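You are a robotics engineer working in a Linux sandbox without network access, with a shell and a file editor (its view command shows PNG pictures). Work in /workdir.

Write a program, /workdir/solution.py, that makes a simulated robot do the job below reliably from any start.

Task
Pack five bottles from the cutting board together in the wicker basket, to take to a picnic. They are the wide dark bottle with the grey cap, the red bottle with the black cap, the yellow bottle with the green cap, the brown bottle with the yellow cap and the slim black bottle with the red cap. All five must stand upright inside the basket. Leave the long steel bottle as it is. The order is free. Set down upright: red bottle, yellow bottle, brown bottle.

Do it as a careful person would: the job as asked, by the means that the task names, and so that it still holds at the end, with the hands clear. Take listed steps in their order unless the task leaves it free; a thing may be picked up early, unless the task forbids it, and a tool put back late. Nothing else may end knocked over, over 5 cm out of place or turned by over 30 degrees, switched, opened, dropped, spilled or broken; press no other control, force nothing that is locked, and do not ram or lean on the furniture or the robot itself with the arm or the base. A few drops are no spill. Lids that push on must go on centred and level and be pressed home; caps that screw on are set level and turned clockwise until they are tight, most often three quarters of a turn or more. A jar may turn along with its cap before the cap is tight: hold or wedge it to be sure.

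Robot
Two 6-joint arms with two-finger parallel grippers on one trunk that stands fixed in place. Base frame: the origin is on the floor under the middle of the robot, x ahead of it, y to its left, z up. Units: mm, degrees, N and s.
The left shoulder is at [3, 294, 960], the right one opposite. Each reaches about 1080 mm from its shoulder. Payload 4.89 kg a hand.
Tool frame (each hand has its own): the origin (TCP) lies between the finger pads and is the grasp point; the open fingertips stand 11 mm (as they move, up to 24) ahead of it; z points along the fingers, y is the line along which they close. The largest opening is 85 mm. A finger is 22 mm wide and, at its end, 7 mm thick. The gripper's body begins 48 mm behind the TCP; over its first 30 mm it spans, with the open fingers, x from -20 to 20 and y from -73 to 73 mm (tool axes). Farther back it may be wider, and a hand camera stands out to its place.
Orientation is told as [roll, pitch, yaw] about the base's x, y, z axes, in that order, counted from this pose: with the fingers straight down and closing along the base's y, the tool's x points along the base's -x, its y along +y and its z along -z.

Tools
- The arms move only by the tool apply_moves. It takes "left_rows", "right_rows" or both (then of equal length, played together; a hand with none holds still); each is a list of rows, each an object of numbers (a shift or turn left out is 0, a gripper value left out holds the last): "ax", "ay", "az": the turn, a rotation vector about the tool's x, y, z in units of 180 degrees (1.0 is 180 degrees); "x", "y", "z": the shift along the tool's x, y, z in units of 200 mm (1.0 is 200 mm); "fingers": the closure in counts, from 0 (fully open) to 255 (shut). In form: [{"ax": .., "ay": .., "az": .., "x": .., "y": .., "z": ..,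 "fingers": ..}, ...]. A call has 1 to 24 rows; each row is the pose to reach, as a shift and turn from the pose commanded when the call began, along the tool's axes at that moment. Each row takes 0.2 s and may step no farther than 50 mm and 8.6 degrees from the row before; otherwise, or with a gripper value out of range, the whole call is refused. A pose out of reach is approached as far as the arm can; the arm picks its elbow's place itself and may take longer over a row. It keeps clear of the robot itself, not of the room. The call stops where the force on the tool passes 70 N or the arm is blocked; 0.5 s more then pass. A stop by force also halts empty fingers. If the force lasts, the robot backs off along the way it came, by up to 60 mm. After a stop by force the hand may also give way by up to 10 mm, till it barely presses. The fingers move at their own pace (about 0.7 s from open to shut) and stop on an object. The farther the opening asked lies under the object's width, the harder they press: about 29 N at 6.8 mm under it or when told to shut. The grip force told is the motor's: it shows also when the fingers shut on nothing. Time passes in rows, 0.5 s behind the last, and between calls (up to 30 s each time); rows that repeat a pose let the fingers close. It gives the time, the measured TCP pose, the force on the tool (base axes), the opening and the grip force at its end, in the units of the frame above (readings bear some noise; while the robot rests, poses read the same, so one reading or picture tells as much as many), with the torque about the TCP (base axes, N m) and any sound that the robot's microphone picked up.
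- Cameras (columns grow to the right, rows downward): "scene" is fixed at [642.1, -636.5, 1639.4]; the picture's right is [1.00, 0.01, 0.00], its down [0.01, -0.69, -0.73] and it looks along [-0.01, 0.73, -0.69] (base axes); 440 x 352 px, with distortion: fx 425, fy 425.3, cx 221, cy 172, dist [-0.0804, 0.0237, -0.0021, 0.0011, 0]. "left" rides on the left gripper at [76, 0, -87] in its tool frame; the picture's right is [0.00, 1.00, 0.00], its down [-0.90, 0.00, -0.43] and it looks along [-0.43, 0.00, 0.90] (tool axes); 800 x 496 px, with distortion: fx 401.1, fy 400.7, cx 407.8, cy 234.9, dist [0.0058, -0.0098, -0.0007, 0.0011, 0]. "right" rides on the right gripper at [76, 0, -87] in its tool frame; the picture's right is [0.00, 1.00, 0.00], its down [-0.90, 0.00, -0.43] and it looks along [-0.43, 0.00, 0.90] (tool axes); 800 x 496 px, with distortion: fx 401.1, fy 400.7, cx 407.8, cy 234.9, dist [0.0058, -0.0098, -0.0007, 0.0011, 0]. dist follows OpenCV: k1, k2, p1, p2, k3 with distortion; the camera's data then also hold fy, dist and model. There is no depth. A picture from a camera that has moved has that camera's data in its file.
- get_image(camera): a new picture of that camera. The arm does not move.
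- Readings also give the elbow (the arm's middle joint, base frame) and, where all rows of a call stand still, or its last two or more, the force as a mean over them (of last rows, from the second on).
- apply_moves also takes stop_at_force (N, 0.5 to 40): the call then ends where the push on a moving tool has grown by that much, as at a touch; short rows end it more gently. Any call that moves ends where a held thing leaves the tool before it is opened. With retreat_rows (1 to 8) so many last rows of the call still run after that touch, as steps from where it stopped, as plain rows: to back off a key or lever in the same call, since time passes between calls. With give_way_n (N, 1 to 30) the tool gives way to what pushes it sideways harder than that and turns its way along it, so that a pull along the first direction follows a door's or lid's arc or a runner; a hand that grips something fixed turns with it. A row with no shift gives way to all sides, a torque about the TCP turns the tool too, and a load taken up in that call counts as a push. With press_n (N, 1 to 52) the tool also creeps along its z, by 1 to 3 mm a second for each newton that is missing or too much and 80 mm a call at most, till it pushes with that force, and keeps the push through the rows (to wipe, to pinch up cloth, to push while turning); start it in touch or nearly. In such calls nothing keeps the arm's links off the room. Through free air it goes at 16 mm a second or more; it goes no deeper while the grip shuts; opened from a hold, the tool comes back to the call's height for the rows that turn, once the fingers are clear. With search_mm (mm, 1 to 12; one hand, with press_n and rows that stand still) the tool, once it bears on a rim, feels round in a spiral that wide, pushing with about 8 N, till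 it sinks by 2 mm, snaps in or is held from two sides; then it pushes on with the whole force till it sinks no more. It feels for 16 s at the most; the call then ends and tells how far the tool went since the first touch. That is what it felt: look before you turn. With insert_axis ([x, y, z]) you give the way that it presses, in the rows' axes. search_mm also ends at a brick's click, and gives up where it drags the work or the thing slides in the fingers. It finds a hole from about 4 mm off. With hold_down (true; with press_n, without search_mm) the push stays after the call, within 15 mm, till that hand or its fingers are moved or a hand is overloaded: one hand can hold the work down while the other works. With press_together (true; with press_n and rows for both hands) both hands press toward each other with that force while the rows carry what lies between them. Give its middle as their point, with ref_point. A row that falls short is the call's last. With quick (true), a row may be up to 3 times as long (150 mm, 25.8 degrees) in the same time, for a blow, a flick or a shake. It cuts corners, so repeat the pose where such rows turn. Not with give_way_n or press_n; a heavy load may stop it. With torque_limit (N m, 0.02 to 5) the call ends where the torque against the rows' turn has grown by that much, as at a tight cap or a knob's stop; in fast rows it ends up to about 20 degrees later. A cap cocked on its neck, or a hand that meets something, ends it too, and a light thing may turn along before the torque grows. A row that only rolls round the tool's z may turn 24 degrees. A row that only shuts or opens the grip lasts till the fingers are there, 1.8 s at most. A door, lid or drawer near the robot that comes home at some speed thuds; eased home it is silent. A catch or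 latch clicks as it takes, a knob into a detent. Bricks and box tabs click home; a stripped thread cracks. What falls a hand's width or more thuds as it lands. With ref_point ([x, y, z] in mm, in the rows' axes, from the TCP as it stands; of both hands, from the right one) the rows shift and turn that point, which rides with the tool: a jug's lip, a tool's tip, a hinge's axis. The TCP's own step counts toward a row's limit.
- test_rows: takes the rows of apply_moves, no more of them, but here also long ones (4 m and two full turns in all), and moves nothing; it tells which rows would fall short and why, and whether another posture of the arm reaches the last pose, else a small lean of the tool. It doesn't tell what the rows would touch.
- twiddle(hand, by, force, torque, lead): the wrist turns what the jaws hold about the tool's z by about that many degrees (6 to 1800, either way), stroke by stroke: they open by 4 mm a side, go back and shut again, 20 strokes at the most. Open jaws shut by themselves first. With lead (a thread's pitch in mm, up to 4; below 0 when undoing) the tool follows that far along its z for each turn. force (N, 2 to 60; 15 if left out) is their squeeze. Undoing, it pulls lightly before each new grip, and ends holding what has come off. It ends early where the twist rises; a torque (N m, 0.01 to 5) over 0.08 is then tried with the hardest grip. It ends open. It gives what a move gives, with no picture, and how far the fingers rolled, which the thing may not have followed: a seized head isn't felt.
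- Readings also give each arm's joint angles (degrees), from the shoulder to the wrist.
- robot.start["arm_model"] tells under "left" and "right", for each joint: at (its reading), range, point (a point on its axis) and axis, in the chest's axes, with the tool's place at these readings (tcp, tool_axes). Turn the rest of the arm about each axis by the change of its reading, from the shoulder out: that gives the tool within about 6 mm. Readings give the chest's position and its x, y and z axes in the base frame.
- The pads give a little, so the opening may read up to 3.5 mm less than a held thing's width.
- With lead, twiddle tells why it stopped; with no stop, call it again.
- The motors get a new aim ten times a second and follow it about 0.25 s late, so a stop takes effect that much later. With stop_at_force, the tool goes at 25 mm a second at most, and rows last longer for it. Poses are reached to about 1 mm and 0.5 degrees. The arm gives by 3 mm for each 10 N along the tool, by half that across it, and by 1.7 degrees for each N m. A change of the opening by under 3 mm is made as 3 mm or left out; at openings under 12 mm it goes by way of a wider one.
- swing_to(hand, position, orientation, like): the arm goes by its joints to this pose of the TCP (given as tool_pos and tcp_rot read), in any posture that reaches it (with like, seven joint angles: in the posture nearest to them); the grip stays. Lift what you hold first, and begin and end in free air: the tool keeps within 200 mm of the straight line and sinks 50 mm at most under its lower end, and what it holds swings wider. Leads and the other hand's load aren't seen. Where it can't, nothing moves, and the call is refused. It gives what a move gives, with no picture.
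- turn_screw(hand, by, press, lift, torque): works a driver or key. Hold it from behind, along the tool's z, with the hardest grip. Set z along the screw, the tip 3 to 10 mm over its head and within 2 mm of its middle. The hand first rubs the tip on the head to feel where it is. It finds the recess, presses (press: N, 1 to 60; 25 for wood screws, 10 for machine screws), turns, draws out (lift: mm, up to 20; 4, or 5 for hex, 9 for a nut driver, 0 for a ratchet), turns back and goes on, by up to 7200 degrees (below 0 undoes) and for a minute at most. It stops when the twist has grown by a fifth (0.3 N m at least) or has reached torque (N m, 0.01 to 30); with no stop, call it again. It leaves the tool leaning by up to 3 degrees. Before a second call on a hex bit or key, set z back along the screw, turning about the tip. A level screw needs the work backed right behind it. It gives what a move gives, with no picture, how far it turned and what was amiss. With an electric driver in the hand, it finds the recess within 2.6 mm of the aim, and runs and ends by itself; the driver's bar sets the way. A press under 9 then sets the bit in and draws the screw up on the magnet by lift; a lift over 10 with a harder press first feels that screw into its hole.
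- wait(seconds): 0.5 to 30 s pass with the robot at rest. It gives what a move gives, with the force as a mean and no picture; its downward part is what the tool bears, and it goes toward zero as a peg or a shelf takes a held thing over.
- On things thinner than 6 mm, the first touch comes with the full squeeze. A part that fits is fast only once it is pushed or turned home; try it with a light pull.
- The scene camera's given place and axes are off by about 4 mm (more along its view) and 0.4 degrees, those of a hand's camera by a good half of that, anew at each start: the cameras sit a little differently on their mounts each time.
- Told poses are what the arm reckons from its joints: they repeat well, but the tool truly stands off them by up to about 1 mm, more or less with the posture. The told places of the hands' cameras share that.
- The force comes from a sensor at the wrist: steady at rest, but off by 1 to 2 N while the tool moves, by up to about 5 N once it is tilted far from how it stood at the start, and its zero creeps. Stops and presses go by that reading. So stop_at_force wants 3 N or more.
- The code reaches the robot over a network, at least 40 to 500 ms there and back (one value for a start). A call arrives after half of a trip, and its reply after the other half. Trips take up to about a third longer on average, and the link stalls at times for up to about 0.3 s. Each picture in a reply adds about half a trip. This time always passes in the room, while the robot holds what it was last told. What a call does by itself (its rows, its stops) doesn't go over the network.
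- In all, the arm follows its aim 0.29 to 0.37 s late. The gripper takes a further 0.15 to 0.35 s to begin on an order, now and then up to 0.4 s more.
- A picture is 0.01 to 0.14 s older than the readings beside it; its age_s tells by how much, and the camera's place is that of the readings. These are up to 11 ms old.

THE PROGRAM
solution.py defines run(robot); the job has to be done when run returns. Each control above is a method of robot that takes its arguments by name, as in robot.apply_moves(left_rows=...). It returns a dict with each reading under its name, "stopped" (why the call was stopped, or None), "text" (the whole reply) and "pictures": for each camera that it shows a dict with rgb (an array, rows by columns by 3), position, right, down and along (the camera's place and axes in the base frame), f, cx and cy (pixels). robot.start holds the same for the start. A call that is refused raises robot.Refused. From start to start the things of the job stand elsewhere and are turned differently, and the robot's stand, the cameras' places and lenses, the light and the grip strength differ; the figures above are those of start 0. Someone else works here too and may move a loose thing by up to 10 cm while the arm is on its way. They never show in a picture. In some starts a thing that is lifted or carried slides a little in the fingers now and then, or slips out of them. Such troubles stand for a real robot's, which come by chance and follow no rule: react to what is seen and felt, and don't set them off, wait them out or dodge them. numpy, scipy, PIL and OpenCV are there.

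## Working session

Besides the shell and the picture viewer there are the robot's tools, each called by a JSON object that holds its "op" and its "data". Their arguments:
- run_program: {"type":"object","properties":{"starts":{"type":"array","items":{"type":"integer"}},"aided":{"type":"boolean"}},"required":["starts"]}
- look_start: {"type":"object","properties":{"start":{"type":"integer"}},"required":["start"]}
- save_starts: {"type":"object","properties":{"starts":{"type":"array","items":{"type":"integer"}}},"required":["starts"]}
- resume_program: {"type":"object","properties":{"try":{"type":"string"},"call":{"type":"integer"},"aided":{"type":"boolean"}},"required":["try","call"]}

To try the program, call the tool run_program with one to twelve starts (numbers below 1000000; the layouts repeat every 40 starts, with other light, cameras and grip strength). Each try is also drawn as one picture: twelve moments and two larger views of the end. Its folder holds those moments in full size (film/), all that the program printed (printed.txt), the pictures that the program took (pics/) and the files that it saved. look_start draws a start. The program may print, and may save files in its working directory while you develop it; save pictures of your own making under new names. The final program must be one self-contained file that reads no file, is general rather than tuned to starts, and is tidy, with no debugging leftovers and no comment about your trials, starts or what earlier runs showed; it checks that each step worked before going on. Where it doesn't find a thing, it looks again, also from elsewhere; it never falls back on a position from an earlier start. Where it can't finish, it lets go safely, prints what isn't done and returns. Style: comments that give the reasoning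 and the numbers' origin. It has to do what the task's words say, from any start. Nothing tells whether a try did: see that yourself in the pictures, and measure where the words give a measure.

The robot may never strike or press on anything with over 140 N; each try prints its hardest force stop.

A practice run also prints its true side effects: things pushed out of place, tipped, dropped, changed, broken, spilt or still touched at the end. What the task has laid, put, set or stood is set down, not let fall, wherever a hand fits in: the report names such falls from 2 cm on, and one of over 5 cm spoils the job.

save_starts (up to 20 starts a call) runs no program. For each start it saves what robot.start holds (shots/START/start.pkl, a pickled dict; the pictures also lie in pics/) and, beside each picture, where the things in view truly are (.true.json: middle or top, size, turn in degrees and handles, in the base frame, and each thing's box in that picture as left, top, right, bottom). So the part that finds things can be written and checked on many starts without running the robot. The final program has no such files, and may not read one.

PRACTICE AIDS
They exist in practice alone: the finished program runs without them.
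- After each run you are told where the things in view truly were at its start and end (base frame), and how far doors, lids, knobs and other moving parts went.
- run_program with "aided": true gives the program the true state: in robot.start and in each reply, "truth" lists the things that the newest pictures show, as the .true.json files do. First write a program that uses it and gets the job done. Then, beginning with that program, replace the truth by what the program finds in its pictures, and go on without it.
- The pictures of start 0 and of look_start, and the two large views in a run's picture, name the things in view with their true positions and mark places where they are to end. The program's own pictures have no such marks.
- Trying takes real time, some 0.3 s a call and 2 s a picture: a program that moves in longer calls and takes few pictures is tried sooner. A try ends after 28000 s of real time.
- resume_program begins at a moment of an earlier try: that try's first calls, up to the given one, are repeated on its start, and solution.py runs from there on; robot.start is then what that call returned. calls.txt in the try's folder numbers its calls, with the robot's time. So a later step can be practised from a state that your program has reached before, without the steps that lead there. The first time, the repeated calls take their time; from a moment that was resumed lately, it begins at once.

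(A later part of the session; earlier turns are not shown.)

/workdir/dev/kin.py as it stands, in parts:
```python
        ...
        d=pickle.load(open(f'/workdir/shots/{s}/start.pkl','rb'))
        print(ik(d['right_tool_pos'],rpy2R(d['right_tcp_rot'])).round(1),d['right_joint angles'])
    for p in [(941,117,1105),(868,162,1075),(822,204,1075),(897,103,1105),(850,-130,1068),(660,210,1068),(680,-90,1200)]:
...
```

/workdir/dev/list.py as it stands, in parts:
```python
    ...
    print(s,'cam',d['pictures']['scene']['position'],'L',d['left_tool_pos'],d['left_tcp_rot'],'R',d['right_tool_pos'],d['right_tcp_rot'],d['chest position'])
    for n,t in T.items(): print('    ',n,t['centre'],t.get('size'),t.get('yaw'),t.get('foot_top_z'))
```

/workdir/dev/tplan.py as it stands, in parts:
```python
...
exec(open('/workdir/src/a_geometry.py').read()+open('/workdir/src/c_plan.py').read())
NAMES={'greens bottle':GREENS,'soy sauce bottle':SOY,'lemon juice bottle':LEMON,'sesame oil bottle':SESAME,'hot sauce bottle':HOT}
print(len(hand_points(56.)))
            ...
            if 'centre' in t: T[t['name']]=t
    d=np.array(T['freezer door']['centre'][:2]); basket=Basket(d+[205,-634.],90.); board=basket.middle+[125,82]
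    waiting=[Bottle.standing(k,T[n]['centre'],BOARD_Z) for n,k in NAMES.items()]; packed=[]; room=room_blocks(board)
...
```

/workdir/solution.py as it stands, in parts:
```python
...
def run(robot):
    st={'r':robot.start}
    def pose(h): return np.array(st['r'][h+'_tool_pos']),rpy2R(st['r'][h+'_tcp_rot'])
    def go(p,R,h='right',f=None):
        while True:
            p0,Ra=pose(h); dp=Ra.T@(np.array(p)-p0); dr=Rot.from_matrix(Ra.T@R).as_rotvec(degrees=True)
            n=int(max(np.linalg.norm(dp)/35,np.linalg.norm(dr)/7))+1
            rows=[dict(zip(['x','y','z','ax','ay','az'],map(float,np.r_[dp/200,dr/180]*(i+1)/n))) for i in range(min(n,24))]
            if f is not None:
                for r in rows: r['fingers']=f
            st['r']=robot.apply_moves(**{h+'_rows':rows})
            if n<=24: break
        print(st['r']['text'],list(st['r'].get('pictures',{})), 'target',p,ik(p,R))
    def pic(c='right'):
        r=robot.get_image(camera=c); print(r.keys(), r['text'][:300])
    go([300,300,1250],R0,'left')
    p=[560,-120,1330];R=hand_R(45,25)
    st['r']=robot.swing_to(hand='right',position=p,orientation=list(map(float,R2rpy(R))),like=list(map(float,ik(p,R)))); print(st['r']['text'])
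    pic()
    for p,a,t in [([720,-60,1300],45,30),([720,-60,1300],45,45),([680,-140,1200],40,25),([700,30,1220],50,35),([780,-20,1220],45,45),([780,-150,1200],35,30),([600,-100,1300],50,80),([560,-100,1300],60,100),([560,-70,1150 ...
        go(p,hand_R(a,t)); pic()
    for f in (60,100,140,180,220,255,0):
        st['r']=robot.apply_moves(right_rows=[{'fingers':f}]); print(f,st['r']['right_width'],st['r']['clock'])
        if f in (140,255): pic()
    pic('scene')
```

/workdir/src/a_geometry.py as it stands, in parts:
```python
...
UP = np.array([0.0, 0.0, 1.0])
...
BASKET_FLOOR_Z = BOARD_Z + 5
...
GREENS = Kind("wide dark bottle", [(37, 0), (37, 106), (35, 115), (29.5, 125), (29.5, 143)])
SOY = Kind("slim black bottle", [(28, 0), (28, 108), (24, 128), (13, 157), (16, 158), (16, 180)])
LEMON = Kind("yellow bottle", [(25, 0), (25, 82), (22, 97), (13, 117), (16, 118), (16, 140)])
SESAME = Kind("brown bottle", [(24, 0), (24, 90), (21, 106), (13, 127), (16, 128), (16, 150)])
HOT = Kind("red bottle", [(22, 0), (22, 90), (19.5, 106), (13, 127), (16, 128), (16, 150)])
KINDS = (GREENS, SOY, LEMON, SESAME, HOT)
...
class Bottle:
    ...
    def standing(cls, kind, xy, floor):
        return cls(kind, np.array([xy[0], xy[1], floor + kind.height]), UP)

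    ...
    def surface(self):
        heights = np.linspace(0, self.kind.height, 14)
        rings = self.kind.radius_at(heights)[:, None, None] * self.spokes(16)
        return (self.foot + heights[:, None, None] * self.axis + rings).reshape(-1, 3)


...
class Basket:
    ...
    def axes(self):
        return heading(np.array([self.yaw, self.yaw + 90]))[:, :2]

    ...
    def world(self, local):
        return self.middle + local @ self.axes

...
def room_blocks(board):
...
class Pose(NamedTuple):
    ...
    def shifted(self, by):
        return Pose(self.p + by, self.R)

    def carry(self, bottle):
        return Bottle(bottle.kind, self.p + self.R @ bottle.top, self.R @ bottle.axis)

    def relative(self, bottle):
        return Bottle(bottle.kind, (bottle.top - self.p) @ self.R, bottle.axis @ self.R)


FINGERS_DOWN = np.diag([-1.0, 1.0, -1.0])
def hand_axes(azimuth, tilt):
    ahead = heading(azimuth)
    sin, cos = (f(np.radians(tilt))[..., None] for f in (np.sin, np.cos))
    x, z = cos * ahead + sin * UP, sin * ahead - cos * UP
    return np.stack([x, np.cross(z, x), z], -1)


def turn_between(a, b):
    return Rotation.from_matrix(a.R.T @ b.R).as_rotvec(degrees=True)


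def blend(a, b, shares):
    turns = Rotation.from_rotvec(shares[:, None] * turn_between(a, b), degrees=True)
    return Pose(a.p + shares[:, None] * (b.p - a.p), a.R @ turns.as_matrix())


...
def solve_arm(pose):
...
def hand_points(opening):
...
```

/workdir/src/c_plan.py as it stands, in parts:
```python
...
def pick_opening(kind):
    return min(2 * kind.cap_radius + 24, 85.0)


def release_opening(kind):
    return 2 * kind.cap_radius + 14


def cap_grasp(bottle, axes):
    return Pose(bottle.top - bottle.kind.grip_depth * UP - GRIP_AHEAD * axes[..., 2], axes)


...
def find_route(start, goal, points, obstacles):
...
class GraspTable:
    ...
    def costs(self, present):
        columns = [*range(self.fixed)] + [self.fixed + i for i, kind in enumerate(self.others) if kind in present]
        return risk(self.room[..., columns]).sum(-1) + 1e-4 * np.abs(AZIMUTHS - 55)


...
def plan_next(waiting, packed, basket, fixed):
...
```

```bash
cd /workdir; cat > src/d_hand.py <<'E'


ROW_SHIFT, ROW_TURN, ROWS_PER_CALL = 40.0, 8.0, 24
FULL_OPENING = 85.3


def read_pose(reply, side):
    turn = Rotation.from_euler("xyz", reply[f"{side}_tcp_rot"], degrees=True).as_matrix()
    return Pose(np.array(reply[f"{side}_tool_pos"]), turn @ FINGERS_DOWN)


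def told_orientation(axes):
    return Rotation.from_matrix(axes @ FINGERS_DOWN).as_euler("xyz", degrees=True).tolist()


class Hand:
    def __init__(self, robot, side):
        self.robot, self.side = robot, side
        self.note(robot.start)
        self.aim = self.pose

    def note(self, reply):
        self.pose = read_pose(reply, self.side)
        self.width = reply[f"{self.side}_width"]
        self.force = np.array(reply[f"{self.side}_wrist_force"])

    def play(self, poses, opening=None, **options):
        rows = []
        for pose in poses:
            shift, turn = (pose.p - self.aim.p) @ self.aim.R / 200, turn_between(self.aim, pose) / 180
            rows.append(dict(zip(("x", "y", "z", "ax", "ay", "az"), map(float, [*shift, *turn]))))
            if opening is not None:
                rows[-1]["fingers"] = round(255 * (1 - opening / FULL_OPENING))
        reply = self.robot.apply_moves(**{f"{self.side}_rows": rows}, **options)
        self.note(reply)
        arrived = (not reply["stopped"] and np.linalg.norm(self.pose.p - poses[-1].p) < 6
                   and np.linalg.norm(turn_between(self.pose, poses[-1])) < 3)
        self.aim = poses[-1] if arrived else self.pose
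        return arrived

    def move(self, *waypoints, opening=None, row_shift=ROW_SHIFT, **options):
        calls, last = [[]], self.aim
        for goal in waypoints:
            steps = max(np.linalg.norm(goal.p - last.p) / row_shift, np.linalg.norm(turn_between(last, goal)) / ROW_TURN)
            if "stop_at_force" in options:
                shares = np.linspace(0, 1, int(steps) + 2)[1:]
            else:
                t = np.linspace(0, 1, int(1.5 * steps) + 3)[1:]
                shares = t * t * (3 - 2 * t)
            if len(calls[-1]) + len(shares) > ROWS_PER_CALL:
                calls.append([])
            calls[-1] += [Pose(p, R) for p, R in zip(*blend(last, goal, shares))]
            last = goal
        return all(self.play(call[i:i + ROWS_PER_CALL], opening, **options)
                   for call in calls for i in range(0, len(call), ROWS_PER_CALL))

    def grip(self, opening):
        self.play([self.aim], opening)

    def swing(self, pose, like):
        self.note(self.robot.swing_to(hand=self.side, position=pose.p.tolist(),
                                      orientation=told_orientation(pose.R), like=list(map(float, like))))
        self.aim = self.pose
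E
cat > dev/aided.py <<'E'


import pickle,time
NAMES={'greens bottle':GREENS,'soy sauce bottle':SOY,'lemon juice bottle':LEMON,'sesame oil bottle':SESAME,'hot sauce bottle':HOT}
class Spy:
    def __init__(s,robot):
        s.r=robot; s.start=robot.start; s.Refused=robot.Refused; s.n=0; s.T={}; s.last=robot.start; s.log=[]; s.eat(robot.start)
    def eat(s,r):
        tr=r.get('truth') or []
        if isinstance(tr,dict): tr=tr.get('things',sum([v if isinstance(v,list) else v.get('things',[]) for v in tr.values() if isinstance(v,(list,dict))],[]))
        for t in tr:
            if 'centre' in t:
                o=s.T.get(t['name'])
                if o and (np.linalg.norm(np.subtract(o['centre'],t['centre']))>1.5 or o.get('tilt')!=t.get('tilt')): print('      truth',t['name'],t['centre'],t.get('tilt'),t.get('yaw'),t.get('foot_top_z'),{k:v for k,v in t.items() if k not in('name','centre','tilt','yaw','foot_top_z','size','box')})
                s.T[t['name']]=t
        return tr
    def __getattr__(s,k):
        f=getattr(s.r,k)
        def g(**a):
            r=f(**a); s.n+=1
            if 'right_tool_pos' in r:
                s.last=r; print(f"    [{s.n}] {k} t={r['clock']} p={r['right_tool_pos']} o={r['right_tcp_rot']} w={r['right_width']} g={r['right_gripper_force']} F={r['right_wrist_force']} T={r['right_ft_torque']}",r['stopped'] or '',[l for l in r['text'].split('\n') if 'sound' in l or 'heard' in l] or '')
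            tr=s.eat(r)
            if k=='get_image':
                s.log.append(dict(n=s.n,cam=a['camera'],truth=tr,known=dict(s.T),p=s.last['right_tool_pos'],o=s.last['right_tcp_rot'],w=s.last['right_width'])); pickle.dump(s.log,open('log.pkl','wb'))
            return r
        return g
def run(robot):
    print(str(robot.start['truth'])[:300])
    robot=Spy(robot); T=robot.T
    hand,left=Hand(robot,'right'),Hand(robot,'left')
    left.move(Pose(np.array([300.,230,1300]),FINGERS_DOWN))
    left.move(Pose(np.array([330.,190,1290]),hand_axes(np.array(140.),np.array(-38.))))
    def pic(c='right'): robot.get_image(camera=c)
    P=Pose(np.array([600.,-160,1350]),hand_axes(np.array(45.),np.array(45.))); hand.swing(P,solve_arm(P)[0]); pic()
    d=np.array(T['freezer door']['centre'][:2]); board=d+[330,-552.]; room=room_blocks(board)
    hand.move(Pose(np.r_[board+[-70,-70],1300],hand_axes(np.array(50.),np.array(45.)))); pic()
    hand.move(Pose(np.r_[board+[-100,-170],1280],hand_axes(np.array(45.),np.array(30.)))); pic(); pic('left')
    def bot(k):
        t=T[[n for n in NAMES if NAMES[n] is k][0]]; return Bottle(k,np.array(t['centre'])+UP*k.height/2,UP),t['tilt']
    def bask(): t=T['woven basket']; return Basket(np.array(t['centre'][:2]),t['yaw']+180)
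    done=[]
    for attempt in range(9):
        if len(done)==5: break
        if any(bot(k)[1]>10 for k in KINDS): print('FALLEN'); pic('left'); pic('scene'); return
        waiting=[bot(k)[0] for k in KINDS if k not in done]; packed=[bot(k)[0] for k in done]; basket=bask()
        st=plan_next(waiting,packed,basket,room); k=st.kind; b=bot(k)[0]; print('NEXT',k.name,b.top)
        obs=room+[basket]+packed+[o for o in waiting if o.kind is not k]
        g=cap_grasp(b,st.pick_axes); hover=g.shifted(-75*g.R[:,2])
        r=find_route(hand.aim,hover,hand_points(85.),obs+[b]); hand.move(*r,opening=pick_opening(k)); pic()
        if np.linalg.norm(bot(k)[0].top-b.top)>4: print('MOVED'); continue
        hand.move(g,stop_at_force=8,row_shift=10); pic()
        if np.linalg.norm(bot(k)[0].top-b.top)>4: print('MOVED LATE'); hand.move(hover); continue
        hand.grip(0); held=hand.pose.relative(b)
        tb=Bottle.standing(k,basket.world(st.places[k]),BASKET_FLOOR_Z); ti=int(round(np.degrees(np.arccos(-g.R[2,2]))/10))
        tab=GraspTable(tb,release_opening(k),170,obs,[]); ai=tab.costs(())[ti].argmin(); goal=cap_grasp(tb,tab.axes[ti,ai])
        r=find_route(g.shifted(25*UP),goal.shifted(170*UP),np.vstack([hand_points(2*k.cap_radius),held.surface()]),obs)
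        if r is None: print('NO ROUTE'); r=[g.shifted(170*UP-[60,40,0]),goal.shifted(170*UP)]
        ok=hand.move(g.shifted(25*UP),*r); pic(); pic('left')
        print('   expected centre',hand.pose.carry(held).top-UP*k.height/2,'true',bot(k)[0].top-UP*k.height/2,bot(k)[1])
        if not ok or hand.width<20:
            print('LOST'); hand.move(Pose(np.r_[board+[-100,-120],1300],hand_axes(np.array(45.),np.array(35.))),opening=85); pic(); continue
        if np.linalg.norm(bask().middle-basket.middle)>3: print('BASKET MOVED'); basket=bask()
        goal=goal.shifted(np.r_[basket.world(st.places[k])-bot(k)[0].top[:2],0])
        ok=hand.move(goal.shifted(15*UP),stop_at_force=5,row_shift=10)
        if ok: hand.move(goal.shifted(-8*UP),stop_at_force=4,row_shift=1.5)
        print('   goal z',goal.p[2]); pic()
        hand.grip(release_opening(k)); hand.move(hand.aim.shifted(70*UP)); pic()
        print('   wanted',basket.world(st.places[k]),'got',bot(k)[0].top,bot(k)[1]); done.append(k)
    hand.move(hand.aim.shifted(90*UP),Pose(np.r_[board+[-130,-170],1280],hand_axes(np.array(45.),np.array(30.))),opening=85); pic()
E
cat src/a_geometry.py src/c_plan.py src/d_hand.py dev/aided.py > solution.py
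```

```text
(no output)
```

{"op": "run_program", "data": {"starts": [0], "aided": true}}

```text
start 0: the program ran to its end; ended at 201 s after 91 calls; force stops 0; side effects: none; picture: runs/003_start0/film.png
truly, at the start (base frame, mm): greens bottle middle [837.0, -164.0, 1005.0], turned 128.0 degrees; woven basket top [680.0, -140.0, 939.0], turned -90.0 degrees; hot sauce bottle middle [661.0, 85.0, 1009.0], turned -96.0 degrees; lemon juice bottle middle [732.0, 77.0, 1004.0], turned 173.0 degrees; sesame oil bottle middle [821.0, 17.0, 1009.0], turned -1.0 degrees; soy sauce bottle middle [897.0, 103.0, 1023.0], turned -96.0 degrees; woven basket middle [680.0, -140.0, 984.0], turned -90.0 degrees; freezer door middle [475.0, 494.0, 1319.0], turned to 0.0 degrees (shut 0.0, open 115.0)
truly, at the end (base frame, mm): greens bottle middle [703.0, -104.0, 1011.0], turned 128.0 degrees; woven basket top [680.0, -140.0, 939.0], turned -90.0 degrees; hot sauce bottle middle [642.0, -77.0, 1014.0], turned -15.0 degrees; lemon juice bottle middle [645.0, -143.0, 1009.0], turned 121.0 degrees; sesame oil bottle middle [719.0, -170.0, 1014.0], turned 59.0 degrees; soy sauce bottle middle [669.0, -198.0, 1029.0], turned -86.0 degrees; greens bottle cap middle [703.0, -104.0, 1078.0], turned 128.0 degrees; woven basket middle [680.0, -140.0, 984.0], turned -90.0 degrees; freezer door middle [475.0, 494.0, 1319.0], turned to 0.0 degrees (shut 0.0, open 115.0); cutting board middle [810.0, -58.0, 926.0], turned -90.0 degrees; steel bottle middle [958.0, -94.0, 968.0], turned -1.0 degrees
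truly, parts that move: freezer door turns from 0 (shut) to 115 (open) degrees: 0 at the start, 0 to 0 on the way, 0 at the end; faucet spout turns from 0 (shut) to 95 (open) degrees: 0 at the start, 0 to 0 on the way, 0 at the end; faucet lever turns from 0 (shut) to 32 (open) degrees: -0 at the start, -0 to -0 on the way, -0 at the end
-203.3, 1114.4] o=[0.2, 40.0, -119.9] w=31.3 g=28.5 F=[-0.4, 1.3, -2.2] T=[-0.3, -0.05, -0.01] stopped in row 14 (right hand): the force on the tool changed by as much as was asked; the commanded pose now lies on the row's line, as far along as the tool got 
      truth soy sauce bottle [668.0, -198.0, 1029.0] 0 -86.0 [939.0, 1119.0] {}
   goal z 1115.1283555449518
    [73] apply_moves t=162.5 p=[665.1, -203.3, 1114.4] o=[0.2, 39.9, -119.9] w=46.4 g=0.2 F=[-0.3, 1.0, 0.7] T=[-0.28, -0.03, 0.0]  
    [74] apply_moves t=164.1 p=[665.3, -202.5, 1184.3] o=[0.3, 39.9, -119.9] w=46.4 g=0.0 F=[0.1, 1.0, 0.2] T=[-0.23, -0.01, 0.03]  
   wanted [ 667.65186439 -198.0093585 ] got [ 669. -198. 1119.] 0
NEXT red bottle [ 661.   85. 1084.]
    [76] apply_moves t=167.8 p=[650.6, 74.2, 1154.7] o=[0.0, 10.0, -129.9] w=55.7 g=0.1 F=[0.7, -0.3, -0.8] T=[0.03, 0.07, 0.04]  
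    [78] apply_moves t=171.9 p=[659.1, 84.0, 1081.1] o=[0.0, 10.0, -129.9] w=55.7 g=0.0 F=[0.1, 0.0, 0.4] T=[-0.03, 0.02, 0.01]  
    [80] apply_moves t=174.4 p=[659.0, 83.9, 1081.2] o=[0.0, 10.0, -129.9] w=31.3 g=29.0 F=[0.5, 0.1, 0.9] T=[-0.05, 0.09, 0.03]  
    [81] apply_moves t=180.3 p=[642.7, -78.0, 1256.6] o=[0.0, 10.0, -49.8] w=31.3 g=29.1 F=[0.6, 0.2, -2.6] T=[-0.03, 0.13, 0.02]  
      truth hot sauce bottle [641.0, -77.0, 1185.0] 0 -16.0 [1110.0, 1260.0] {}
   expected centre [ 641.96023794  -75.84065934 1184.4       ] true [ 641.  -77. 1185.] 0
    [84] apply_moves t=187.9 p=[643.1, -78.2, 1101.8] o=[0.0, 10.0, -49.8] w=31.3 g=28.8 F=[0.5, -0.2, -2.0] T=[0.01, 0.1, 0.04]  
      truth hot sauce bottle [642.0, -77.0, 1030.0] 0 -16.0 [955.0, 1105.0] {}
    [85] apply_moves t=191.3 p=[643.4, -78.1, 1086.3] o=[0.0, 10.0, -49.8] w=31.3 g=29.0 F=[0.6, -0.2, 0.2] T=[0.02, 0.13, 0.05] stopped in row 14 (right hand): the force on the tool changed by as much as was asked; the commanded pose now lies on the row's line, as far along as the tool got 
      truth hot sauce bottle [642.0, -77.0, 1014.0] 0 -16.0 [939.0, 1090.0] {}
   goal z 1086.8784620240976
    [87] apply_moves t=193.0 p=[642.9, -78.2, 1086.3] o=[0.0, 10.0, -49.8] w=46.4 g=0.1 F=[0.4, -0.1, -0.5] T=[0.02, 0.09, 0.04]  
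    [88] apply_moves t=194.6 p=[643.0, -78.2, 1156.2] o=[0.0, 10.0, -49.8] w=46.4 g=0.1 F=[0.5, 0.0, -0.5] T=[-0.01, 0.1, 0.03]  
   wanted [641.78734813 -77.28734813] got [ 642.  -77. 1089.] 0
    [90] apply_moves t=200.3 p=[674.2, -227.5, 1280.1] o=[0.3, 29.8, -134.7] w=85.3 g=0.1 F=[-0.4, 1.0, 0.2] T=[-0.2, -0.06, -0.03]
```

View /workdir/runs/003_start0/film.png

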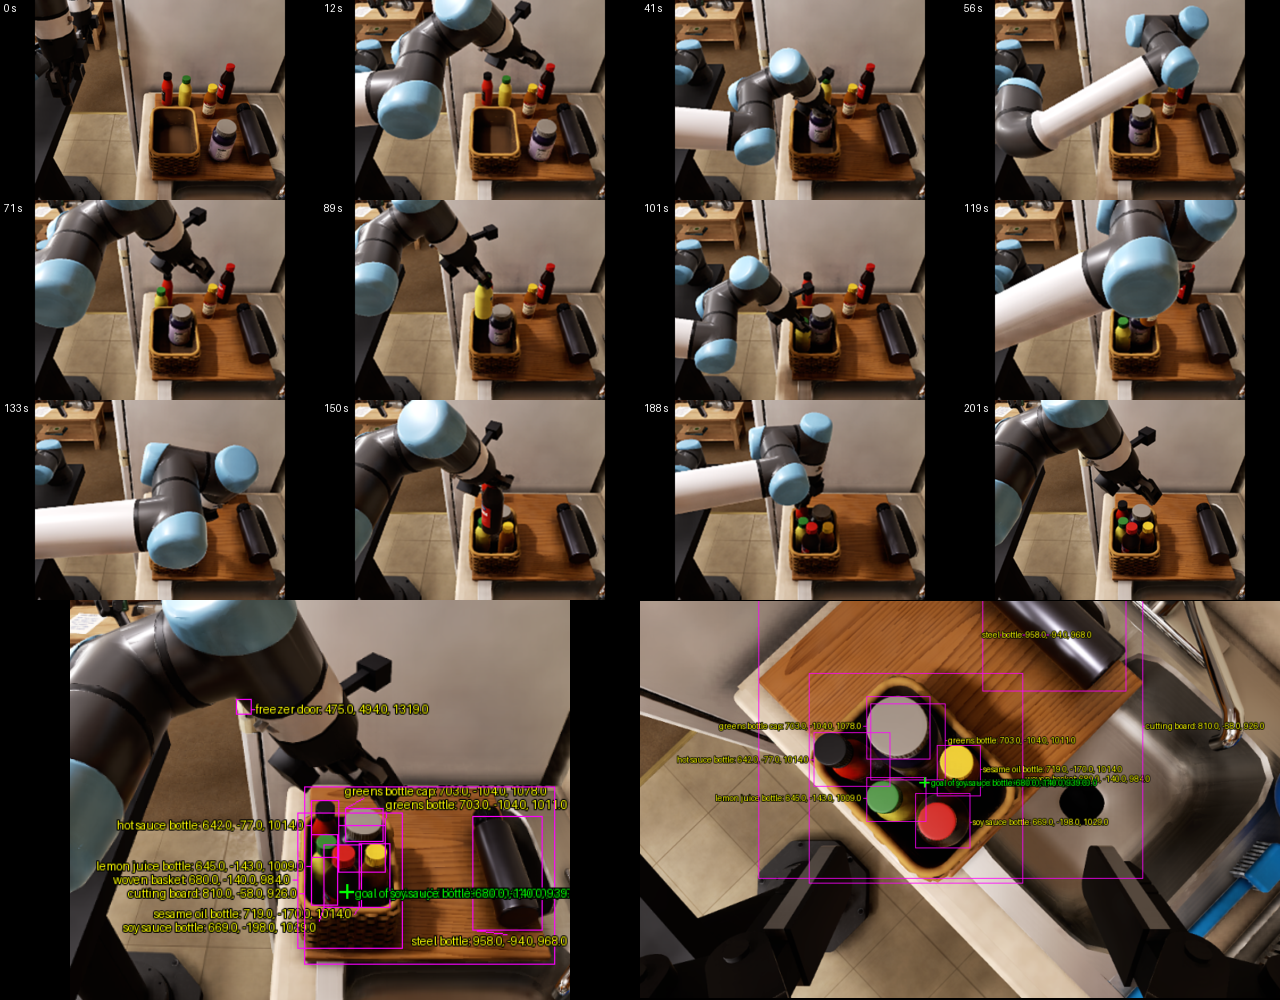

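```bash
cd /workdir; grep -vE "^    \[" runs/003_start0/printed.txt | cut -c1-170 | grep -v "truth" | head -40; grep -c . runs/003_start0/printed.txt; ls runs/003_start0 runs/003_start0/pics/*.png | tr '\n' ' ' | sed 's#runs/003_start0/pics/##g'
```

```text
[{'name': 'greens bottle', 'centre': [837.0, -164.0, 1005.0], 'size': [74.0, 74.0, 143.0], 'yaw': 128.0, 'tilt': 0, 'foot_top_z': [933.0, 1077.0]}, {'name': 'woven basket
NEXT wide dark bottle [ 837.  -164.  1076.5]
   expected centre [ 702.70129691 -107.40246116 1179.59819839] true [ 703. -107. 1180.] 0
   goal z 1080.9282032302756
   wanted [ 702.88288615 -106.11687234] got [ 703.  -104.  1082.5] 0
NEXT yellow bottle [ 732.   77. 1074.]
   expected centre [ 641.39779579   12.50396018 1187.89361107] true [ 639.   12. 1189.] 2
LOST
NEXT yellow bottle [ 637.    8. 1074.]
   expected centre [ 645.86703244 -142.77911816 1179.18084876] true [ 646. -143. 1180.] 0
   goal z 1075.9282032302756
   wanted [ 644.78736315 -142.49110244] got [ 645. -143. 1079.] 0
NEXT brown bottle [ 821.   17. 1084.]
   expected centre [ 718.67248791 -168.99541054 1183.79881085] true [ 717. -169. 1183.] 0
   goal z 1085.9282032302756
   wanted [ 717.67830609 -169.70203807] got [ 719. -170. 1089.] 0
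NEXT slim black bottle [ 897.  103. 1113.]
   expected centre [ 667.68722901 -197.27309535 1200.20997555] true [ 668. -198. 1200.] 0
   goal z 1115.1283555449518
   wanted [ 667.65186439 -198.0093585 ] got [ 669. -198. 1119.] 0
NEXT red bottle [ 661.   85. 1084.]
   expected centre [ 641.96023794  -75.84065934 1184.4       ] true [ 641.  -77. 1185.] 0
   goal z 1086.8784620240976
   wanted [641.78734813 -77.28734813] got [ 642.  -77. 1089.] 0
96
000_left.png 000_right.png 000_scene.png 005_right.png 008_right.png 010_right.png 011_left.png 014_right.png 016_right.png 020_right.png 021_left.png 025_right.png 029_right.png 032_right.png 034_right.png 038_right.png 039_left.png 042_right.png 045_right.png 047_right.png 052_right.png 053_left.png 057_right.png 061_right.png 064_right.png 066_right.png 071_right.png 072_left.png 076_right.png 079_right.png 082_right.png 085_right.png 089_right.png 090_left.png 094_right.png 097_right.png 099_right.png 102_right.png 105_right.png 106_left.png 110_right.png 113_right.png 116_right.png  runs/003_start0: calls.txt film film.png log.pkl pics printed.txt solution.py 
```

{"op": "run_program", "data": {"starts": [1,2,3,4,5,6,7,8,9,10,11,12], "aided": true}}

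```text
start 1: the program ran to its end; ended at 181 s after 82 calls; force stops 0; side effects: none; picture: runs/004_start1/film.png
truly, at the start (base frame, mm): greens bottle middle [834.0, 11.0, 1005.0], turned 33.0 degrees; woven basket top [680.0, -90.0, 939.0], turned -90.0 degrees; hot sauce bottle middle [712.0, 96.0, 1009.0], turned -160.0 degrees; lemon juice bottle middle [645.0, 145.0, 1004.0], turned -90.0 degrees; sesame oil bottle middle [794.0, 114.0, 1009.0], turned 165.0 degrees; soy sauce bottle middle [879.0, 124.0, 1023.0], turned 16.0 degrees; woven basket middle [680.0, -90.0, 984.0], turned -90.0 degrees; freezer door middle [475.0, 544.0, 1319.0], turned to 0.0 degrees (shut 0.0, open 115.0); greens bottle cap middle [835.0, 11.0, 1072.0], turned 33.0 degrees; cutting board middle [810.0, -8.0, 926.0], turned -90.0 degrees
truly, at the end (base frame, mm): greens bottle middle [704.0, -113.0, 1011.0], turned 83.0 degrees; hot sauce bottle middle [643.0, -84.0, 1014.0], turned -130.0 degrees; lemon juice bottle middle [647.0, -30.0, 1009.0], turned -80.0 degrees; sesame oil bottle middle [645.0, -149.0, 1014.0], turned 165.0 degrees; soy sauce bottle middle [708.0, -41.0, 1029.0], turned 7.0 degrees; greens bottle cap middle [704.0, -113.0, 1078.0], turned 83.0 degrees; woven basket middle [680.0, -90.0, 984.0], turned -90.0 degrees; freezer door middle [475.0, 544.0, 1319.0], turned to 0.0 degrees (shut 0.0, open 115.0); cutting board middle [810.0, -8.0, 926.0], turned -90.0 degrees; steel bottle middle [959.0, -44.0, 968.0], turned 0.0 degrees
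truly, parts that move: freezer door turns from 0 (shut) to 115 (open) degrees: 0 at the start, 0 to 0 on the way, 0 at the end; faucet spout turns from 0 (shut) to 95 (open) degrees: 0 at the start, 0 to 0 on the way, 0 at the end; disposal switch turns from 0 (shut) to 44 (open) degrees: -0 at the start, -0 to -0 on the way, -0 at the end; faucet lever turns from 0 (shut) to 32 (open) degrees: -0 at the start, -0 to -0 on the way, -0 at the end
1087.0] {}
   goal z 1080.9282032302756
    [64] apply_moves t=143.9 p=[703.2, -117.4, 1082.4] o=[0.3, 30.2, -69.9] w=73.1 g=0.0 F=[-0.9, -0.9, -0.1] T=[0.15, -0.05, -0.08]  
      truth greens bottle [704.0, -113.0, 1011.0] 0 83.0 [939.0, 1082.0] {}
      truth greens bottle cap [704.0, -113.0, 1078.0] 0 83.0 [1069.0, 1086.0] {}
    [65] apply_moves t=145.6 p=[703.1, -117.7, 1152.5] o=[0.3, 30.2, -69.9] w=73.1 g=0.0 F=[-0.4, -0.5, -0.5] T=[0.11, 0.03, -0.09]  
   wanted [ 702.9131357  -114.18473049] got [ 704.  -113.  1082.5] 0
NEXT brown bottle [ 795.  114. 1084.]
    [67] apply_moves t=150.7 p=[777.1, 91.7, 1151.3] o=[0.0, 19.9, -130.1] w=56.1 g=0.1 F=[-0.1, -1.2, -0.1] T=[0.15, 0.0, 0.01]  
    [69] apply_moves t=154.9 p=[793.8, 111.4, 1080.9] o=[0.0, 20.0, -130.1] w=56.1 g=0.1 F=[0.5, -1.3, 0.7] T=[0.13, 0.13, 0.06]  
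    [71] apply_moves t=156.8 p=[793.8, 111.4, 1081.0] o=[0.0, 20.0, -130.1] w=31.3 g=39.7 F=[0.1, -1.6, 0.9] T=[0.14, 0.07, 0.06]  
    [72] apply_moves t=163.2 p=[642.8, -151.8, 1256.5] o=[0.0, 20.0, -130.1] w=31.3 g=40.0 F=[0.4, -1.3, -1.6] T=[0.15, 0.1, 0.05]  
      truth sesame oil bottle [644.0, -150.0, 1184.0] 0 165.0 [1109.0, 1260.0] {}
      truth sesame oil bottle [644.0, -150.0, 1184.0] 1 165.0 [1109.0, 1260.0] {}
   expected centre [ 644.  -149.2 1184.5] true [ 644. -150. 1184.] 1
    [75] apply_moves t=170.9 p=[643.7, -151.5, 1101.7] o=[0.0, 20.0, -130.1] w=31.3 g=40.2 F=[0.2, -0.9, -1.6] T=[0.09, 0.08, 0.03]  
      truth sesame oil bottle [645.0, -149.0, 1029.0] 0 165.0 [954.0, 1105.0] {}
    [76] apply_moves t=174.2 p=[643.6, -151.8, 1086.6] o=[-0.1, 20.0, -130.1] w=31.3 g=39.8 F=[0.0, -0.8, -1.7] T=[0.09, 0.06, 0.02] stopped in row 13 (right hand): the force on the tool changed by as much as was asked; the commanded pose now lies on the row's line, as far along as the tool got 
      truth sesame oil bottle [645.0, -149.0, 1014.0] 1 165.0 [939.0, 1090.0] {}
   goal z 1086.5175409662872
    [78] apply_moves t=175.9 p=[643.7, -151.8, 1086.9] o=[0.0, 20.0, -130.1] w=45.9 g=0.0 F=[0.1, -0.9, 0.0] T=[0.12, 0.06, 0.03]  
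      truth sesame oil bottle [645.0, -149.0, 1014.0] 0 165.0 [939.0, 1089.0] {}
    [79] apply_moves t=177.6 p=[643.4, -151.8, 1156.5] o=[-0.1, 19.9, -130.1] w=45.9 g=0.2 F=[0.1, -0.5, -0.1] T=[0.08, 0.04, -0.02]  
   wanted [ 644.7380636 -149.7619364] got [ 645. -149. 1089.] 0
    [81] apply_moves t=180.5 p=[674.4, -177.6, 1280.2] o=[0.1, 29.8, -135.1] w=85.3 g=0.0 F=[-0.3, -1.4, 0.0] T=[0.15, -0.01, 0.0]

start 2: the program ran to its end; ended at 165 s after 82 calls; force stops 0; side effects: none; picture: runs/004_start2/film.png
truly, at the start (base frame, mm): greens bottle middle [826.0, -171.0, 1005.0], turned -10.0 degrees; hot sauce bottle middle [824.0, 92.0, 1009.0], turned -91.0 degrees; lemon juice bottle middle [637.0, 52.0, 1004.0], turned -96.0 degrees; sesame oil bottle middle [763.0, 168.0, 1009.0], turned 167.0 degrees; soy sauce bottle middle [859.0, 17.0, 1024.0], turned 102.0 degrees; woven basket middle [680.0, -90.0, 984.0], turned -90.0 degrees; greens bottle cap middle [826.0, -171.0, 1072.0], turned -10.0 degrees; sweetener box middle [614.0, -595.0, 992.0], turned -98.0 degrees; freezer door middle [475.0, 544.0, 1319.0], turned to 0.0 degrees (shut 0.0, open 115.0)
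truly, at the end (base frame, mm): greens bottle middle [703.0, -113.0, 1011.0], turned 60.0 degrees; hot sauce bottle middle [641.0, -85.0, 1014.0], turned -60.0 degrees; lemon juice bottle middle [648.0, -30.0, 1009.0], turned -46.0 degrees; sesame oil bottle middle [646.0, -151.0, 1014.0], turned 167.0 degrees; soy sauce bottle middle [710.0, -40.0, 1029.0], turned 82.0 degrees; greens bottle cap middle [703.0, -113.0, 1078.0], turned 60.0 degrees; woven basket middle [680.0, -90.0, 984.0], turned -90.0 degrees; freezer door middle [475.0, 544.0, 1319.0], turned to 0.0 degrees (shut 0.0, open 115.0); cutting board middle [810.0, -8.0, 926.0], turned -90.0 degrees; steel bottle middle [959.0, -44.0, 967.0], turned 1.0 degrees
truly, parts that move: freezer door turns from 0 (shut) to 115 (open) degrees: 0 at the start, 0 to 0 on the way, 0 at the end; faucet spout turns from 0 (shut) to 95 (open) degrees: 0 at the start, 0 to 0 on the way, 0 at the end; faucet lever turns from 0 (shut) to 32 (open) degrees: -0 at the start, -0 to -0 on the way, -0 at the end; disposal switch turns from 0 (shut) to 44 (open) degrees: -0 at the start, -0 to -0 on the way, -0 at the end
1.8784620240976
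    [63] apply_moves t=131.2 p=[702.5, -114.3, 1081.5] o=[-0.1, 10.3, -60.1] w=72.8 g=0.1 F=[0.0, 0.6, 0.6] T=[-0.11, -0.02, 0.02]  
    [64] apply_moves t=132.8 p=[702.7, -114.1, 1151.1] o=[-0.1, 10.3, -60.2] w=72.8 g=0.1 F=[0.1, 0.7, 0.1] T=[-0.11, 0.0, 0.01]  
   wanted [ 702.70652032 -112.93035527] got [ 703.  -113.  1082.5] 0
NEXT brown bottle [ 763.  168. 1084.]
    [66] apply_moves t=136.8 p=[735.4, 136.2, 1146.5] o=[0.2, 30.0, -129.9] w=56.0 g=0.0 F=[-0.7, -0.2, -0.3] T=[0.05, -0.11, -0.04]  
    [68] apply_moves t=140.6 p=[759.6, 164.5, 1081.4] o=[0.2, 30.0, -129.8] w=56.0 g=0.2 F=[-0.9, 0.1, 0.0] T=[-0.02, -0.14, -0.06]  
    [70] apply_moves t=142.2 p=[759.7, 164.3, 1081.4] o=[0.1, 30.0, -129.9] w=30.8 g=20.8 F=[-1.2, 0.2, 0.3] T=[-0.01, -0.14, -0.08]  
    [71] apply_moves t=148.2 p=[598.2, -138.1, 1295.9] o=[0.2, 30.0, -129.9] w=30.8 g=20.6 F=[-0.5, 0.8, -2.4] T=[-0.08, -0.07, -0.07]  
      truth sesame oil bottle [601.0, -134.0, 1224.0] 0 167.0 [1148.0, 1299.0] {}
    [72] apply_moves t=149.7 p=[640.5, -153.5, 1256.4] o=[0.2, 30.0, -129.8] w=30.8 g=20.2 F=[-0.2, 0.3, -1.8] T=[-0.06, -0.01, -0.02]  
      truth sesame oil bottle [644.0, -150.0, 1184.0] 0 167.0 [1109.0, 1259.0] {}
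   expected centre [ 643.79375157 -149.79460462 1184.00023954] true [ 644. -150. 1184.] 0
    [75] apply_moves t=156.8 p=[641.6, -153.4, 1100.6] o=[0.2, 30.0, -129.9] w=30.8 g=20.6 F=[-0.4, 0.5, -2.4] T=[-0.04, -0.07, -0.05]  
      truth sesame oil bottle [645.0, -150.0, 1028.0] 0 167.0 [953.0, 1103.0] {}
    [76] apply_moves t=159.9 p=[641.9, -153.8, 1086.9] o=[0.2, 30.0, -129.9] w=30.8 g=21.0 F=[-0.7, 0.4, -0.9] T=[-0.11, -0.05, -0.06] stopped in row 13 (right hand): the force on the tool changed by as much as was asked; the commanded pose now lies on the row's line, as far along as the tool got 
      truth sesame oil bottle [645.0, -150.0, 1015.0] 0 167.0 [939.0, 1090.0] {}
   goal z 1085.9282032302756
    [78] apply_moves t=161.3 p=[641.9, -153.8, 1087.1] o=[0.2, 30.0, -129.9] w=46.5 g=0.0 F=[-0.4, 0.2, 0.9] T=[-0.08, -0.02, -0.04]  
      truth sesame oil bottle [646.0, -151.0, 1014.0] 0 167.0 [939.0, 1089.0] {}
    [79] apply_moves t=162.8 p=[641.4, -154.0, 1156.7] o=[0.2, 30.0, -129.9] w=46.5 g=0.1 F=[-0.1, 0.6, -0.5] T=[-0.04, -0.05, -0.05]  
   wanted [ 644.38182423 -150.11817577] got [ 646. -151. 1089.] 0
    [81] apply_moves t=165.3 p=[674.0, -178.5, 1279.9] o=[0.2, 29.9, -134.8] w=85.1 g=0.1 F=[-0.4, 1.0, -0.5] T=[-0.09, -0.08, -0.09]

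start 3: the program ran to its end; ended at 198 s after 83 calls; force stops 0; side effects: none; picture: runs/004_start3/film.png
truly, at the start (base frame, mm): greens bottle middle [852.0, -139.0, 1005.0], turned -169.0 degrees; woven basket top [673.0, -102.0, 939.0], turned -95.0 degrees; hot sauce bottle middle [868.0, 144.0, 1009.0], turned -31.0 degrees; lemon juice bottle middle [693.0, 76.0, 1004.0], turned 10.0 degrees; sesame oil bottle middle [773.0, 83.0, 1009.0], turned 171.0 degrees; soy sauce bottle middle [858.0, -4.0, 1024.0], turned -106.0 degrees; sweetener box middle [614.0, -595.0, 992.0], turned -98.0 degrees; kitchen timer dial middle [452.0, -910.0, 953.0], turned to 0.0 degrees (shut 0.0, open 330.0); kitchen timer middle [452.0, -910.0, 927.0], turned -90.0 degrees; pasta server middle [704.0, -744.0, 996.0], turned -88.0 degrees; dish soap spray bottle middle [525.0, -953.0, 1056.0], turned -152.0 degrees; freezer door middle [475.0, 544.0, 1319.0], turned to 0.0 degrees (shut 0.0, open 115.0)
truly, at the end (base frame, mm): greens bottle middle [647.0, -135.0, 1011.0], turned -89.0 degrees; hot sauce bottle middle [706.0, -167.0, 1014.0], turned -41.0 degrees; lemon juice bottle middle [710.0, -45.0, 1009.0], turned 0.0 degrees; sesame oil bottle middle [709.0, -103.0, 1014.0], turned -170.0 degrees; soy sauce bottle middle [648.0, -60.0, 1029.0], turned -106.0 degrees; greens bottle cap middle [647.0, -135.0, 1078.0], turned -89.0 degrees; woven basket middle [673.0, -102.0, 984.0], turned -95.0 degrees; freezer door middle [475.0, 544.0, 1319.0], turned to 0.0 degrees (shut 0.0, open 115.0); cutting board middle [810.0, -8.0, 926.0], turned -90.0 degrees; steel bottle middle [959.0, -43.0, 967.0], turned 1.0 degrees
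truly, parts that move: kitchen timer dial turns from 0 (shut) to 330 (open) degrees: 0 at the start, 0 to 0 on the way, 0 at the end; freezer door turns from 0 (shut) to 115 (open) degrees: 0 at the start, 0 to 0 on the way, 0 at the end; faucet spout turns from 0 (shut) to 95 (open) degrees: 0 at the start, 0 to 0 on the way, 0 at the end; faucet lever turns from 0 (shut) to 32 (open) degrees: -0 at the start, -0 to -0 on the way, -0 at the end; disposal switch turns from 0 (shut) to 44 (open) degrees: -0 at the start, -0 to -0 on the way, -0 at the end
he force on the tool changed by as much as was asked; the commanded pose now lies on the row's line, as far along as the tool got 
      truth sesame oil bottle [709.0, -103.0, 1014.0] 1 -170.0 [939.0, 1089.0] {}
   goal z 1086.8784620240976
    [65] apply_moves t=161.0 p=[708.8, -103.3, 1087.5] o=[0.1, 10.1, -120.2] w=46.4 g=0.0 F=[0.4, 0.0, -0.4] T=[0.04, 0.04, 0.0]  
      truth sesame oil bottle [709.0, -103.0, 1014.0] 0 -170.0 [939.0, 1089.0] {}
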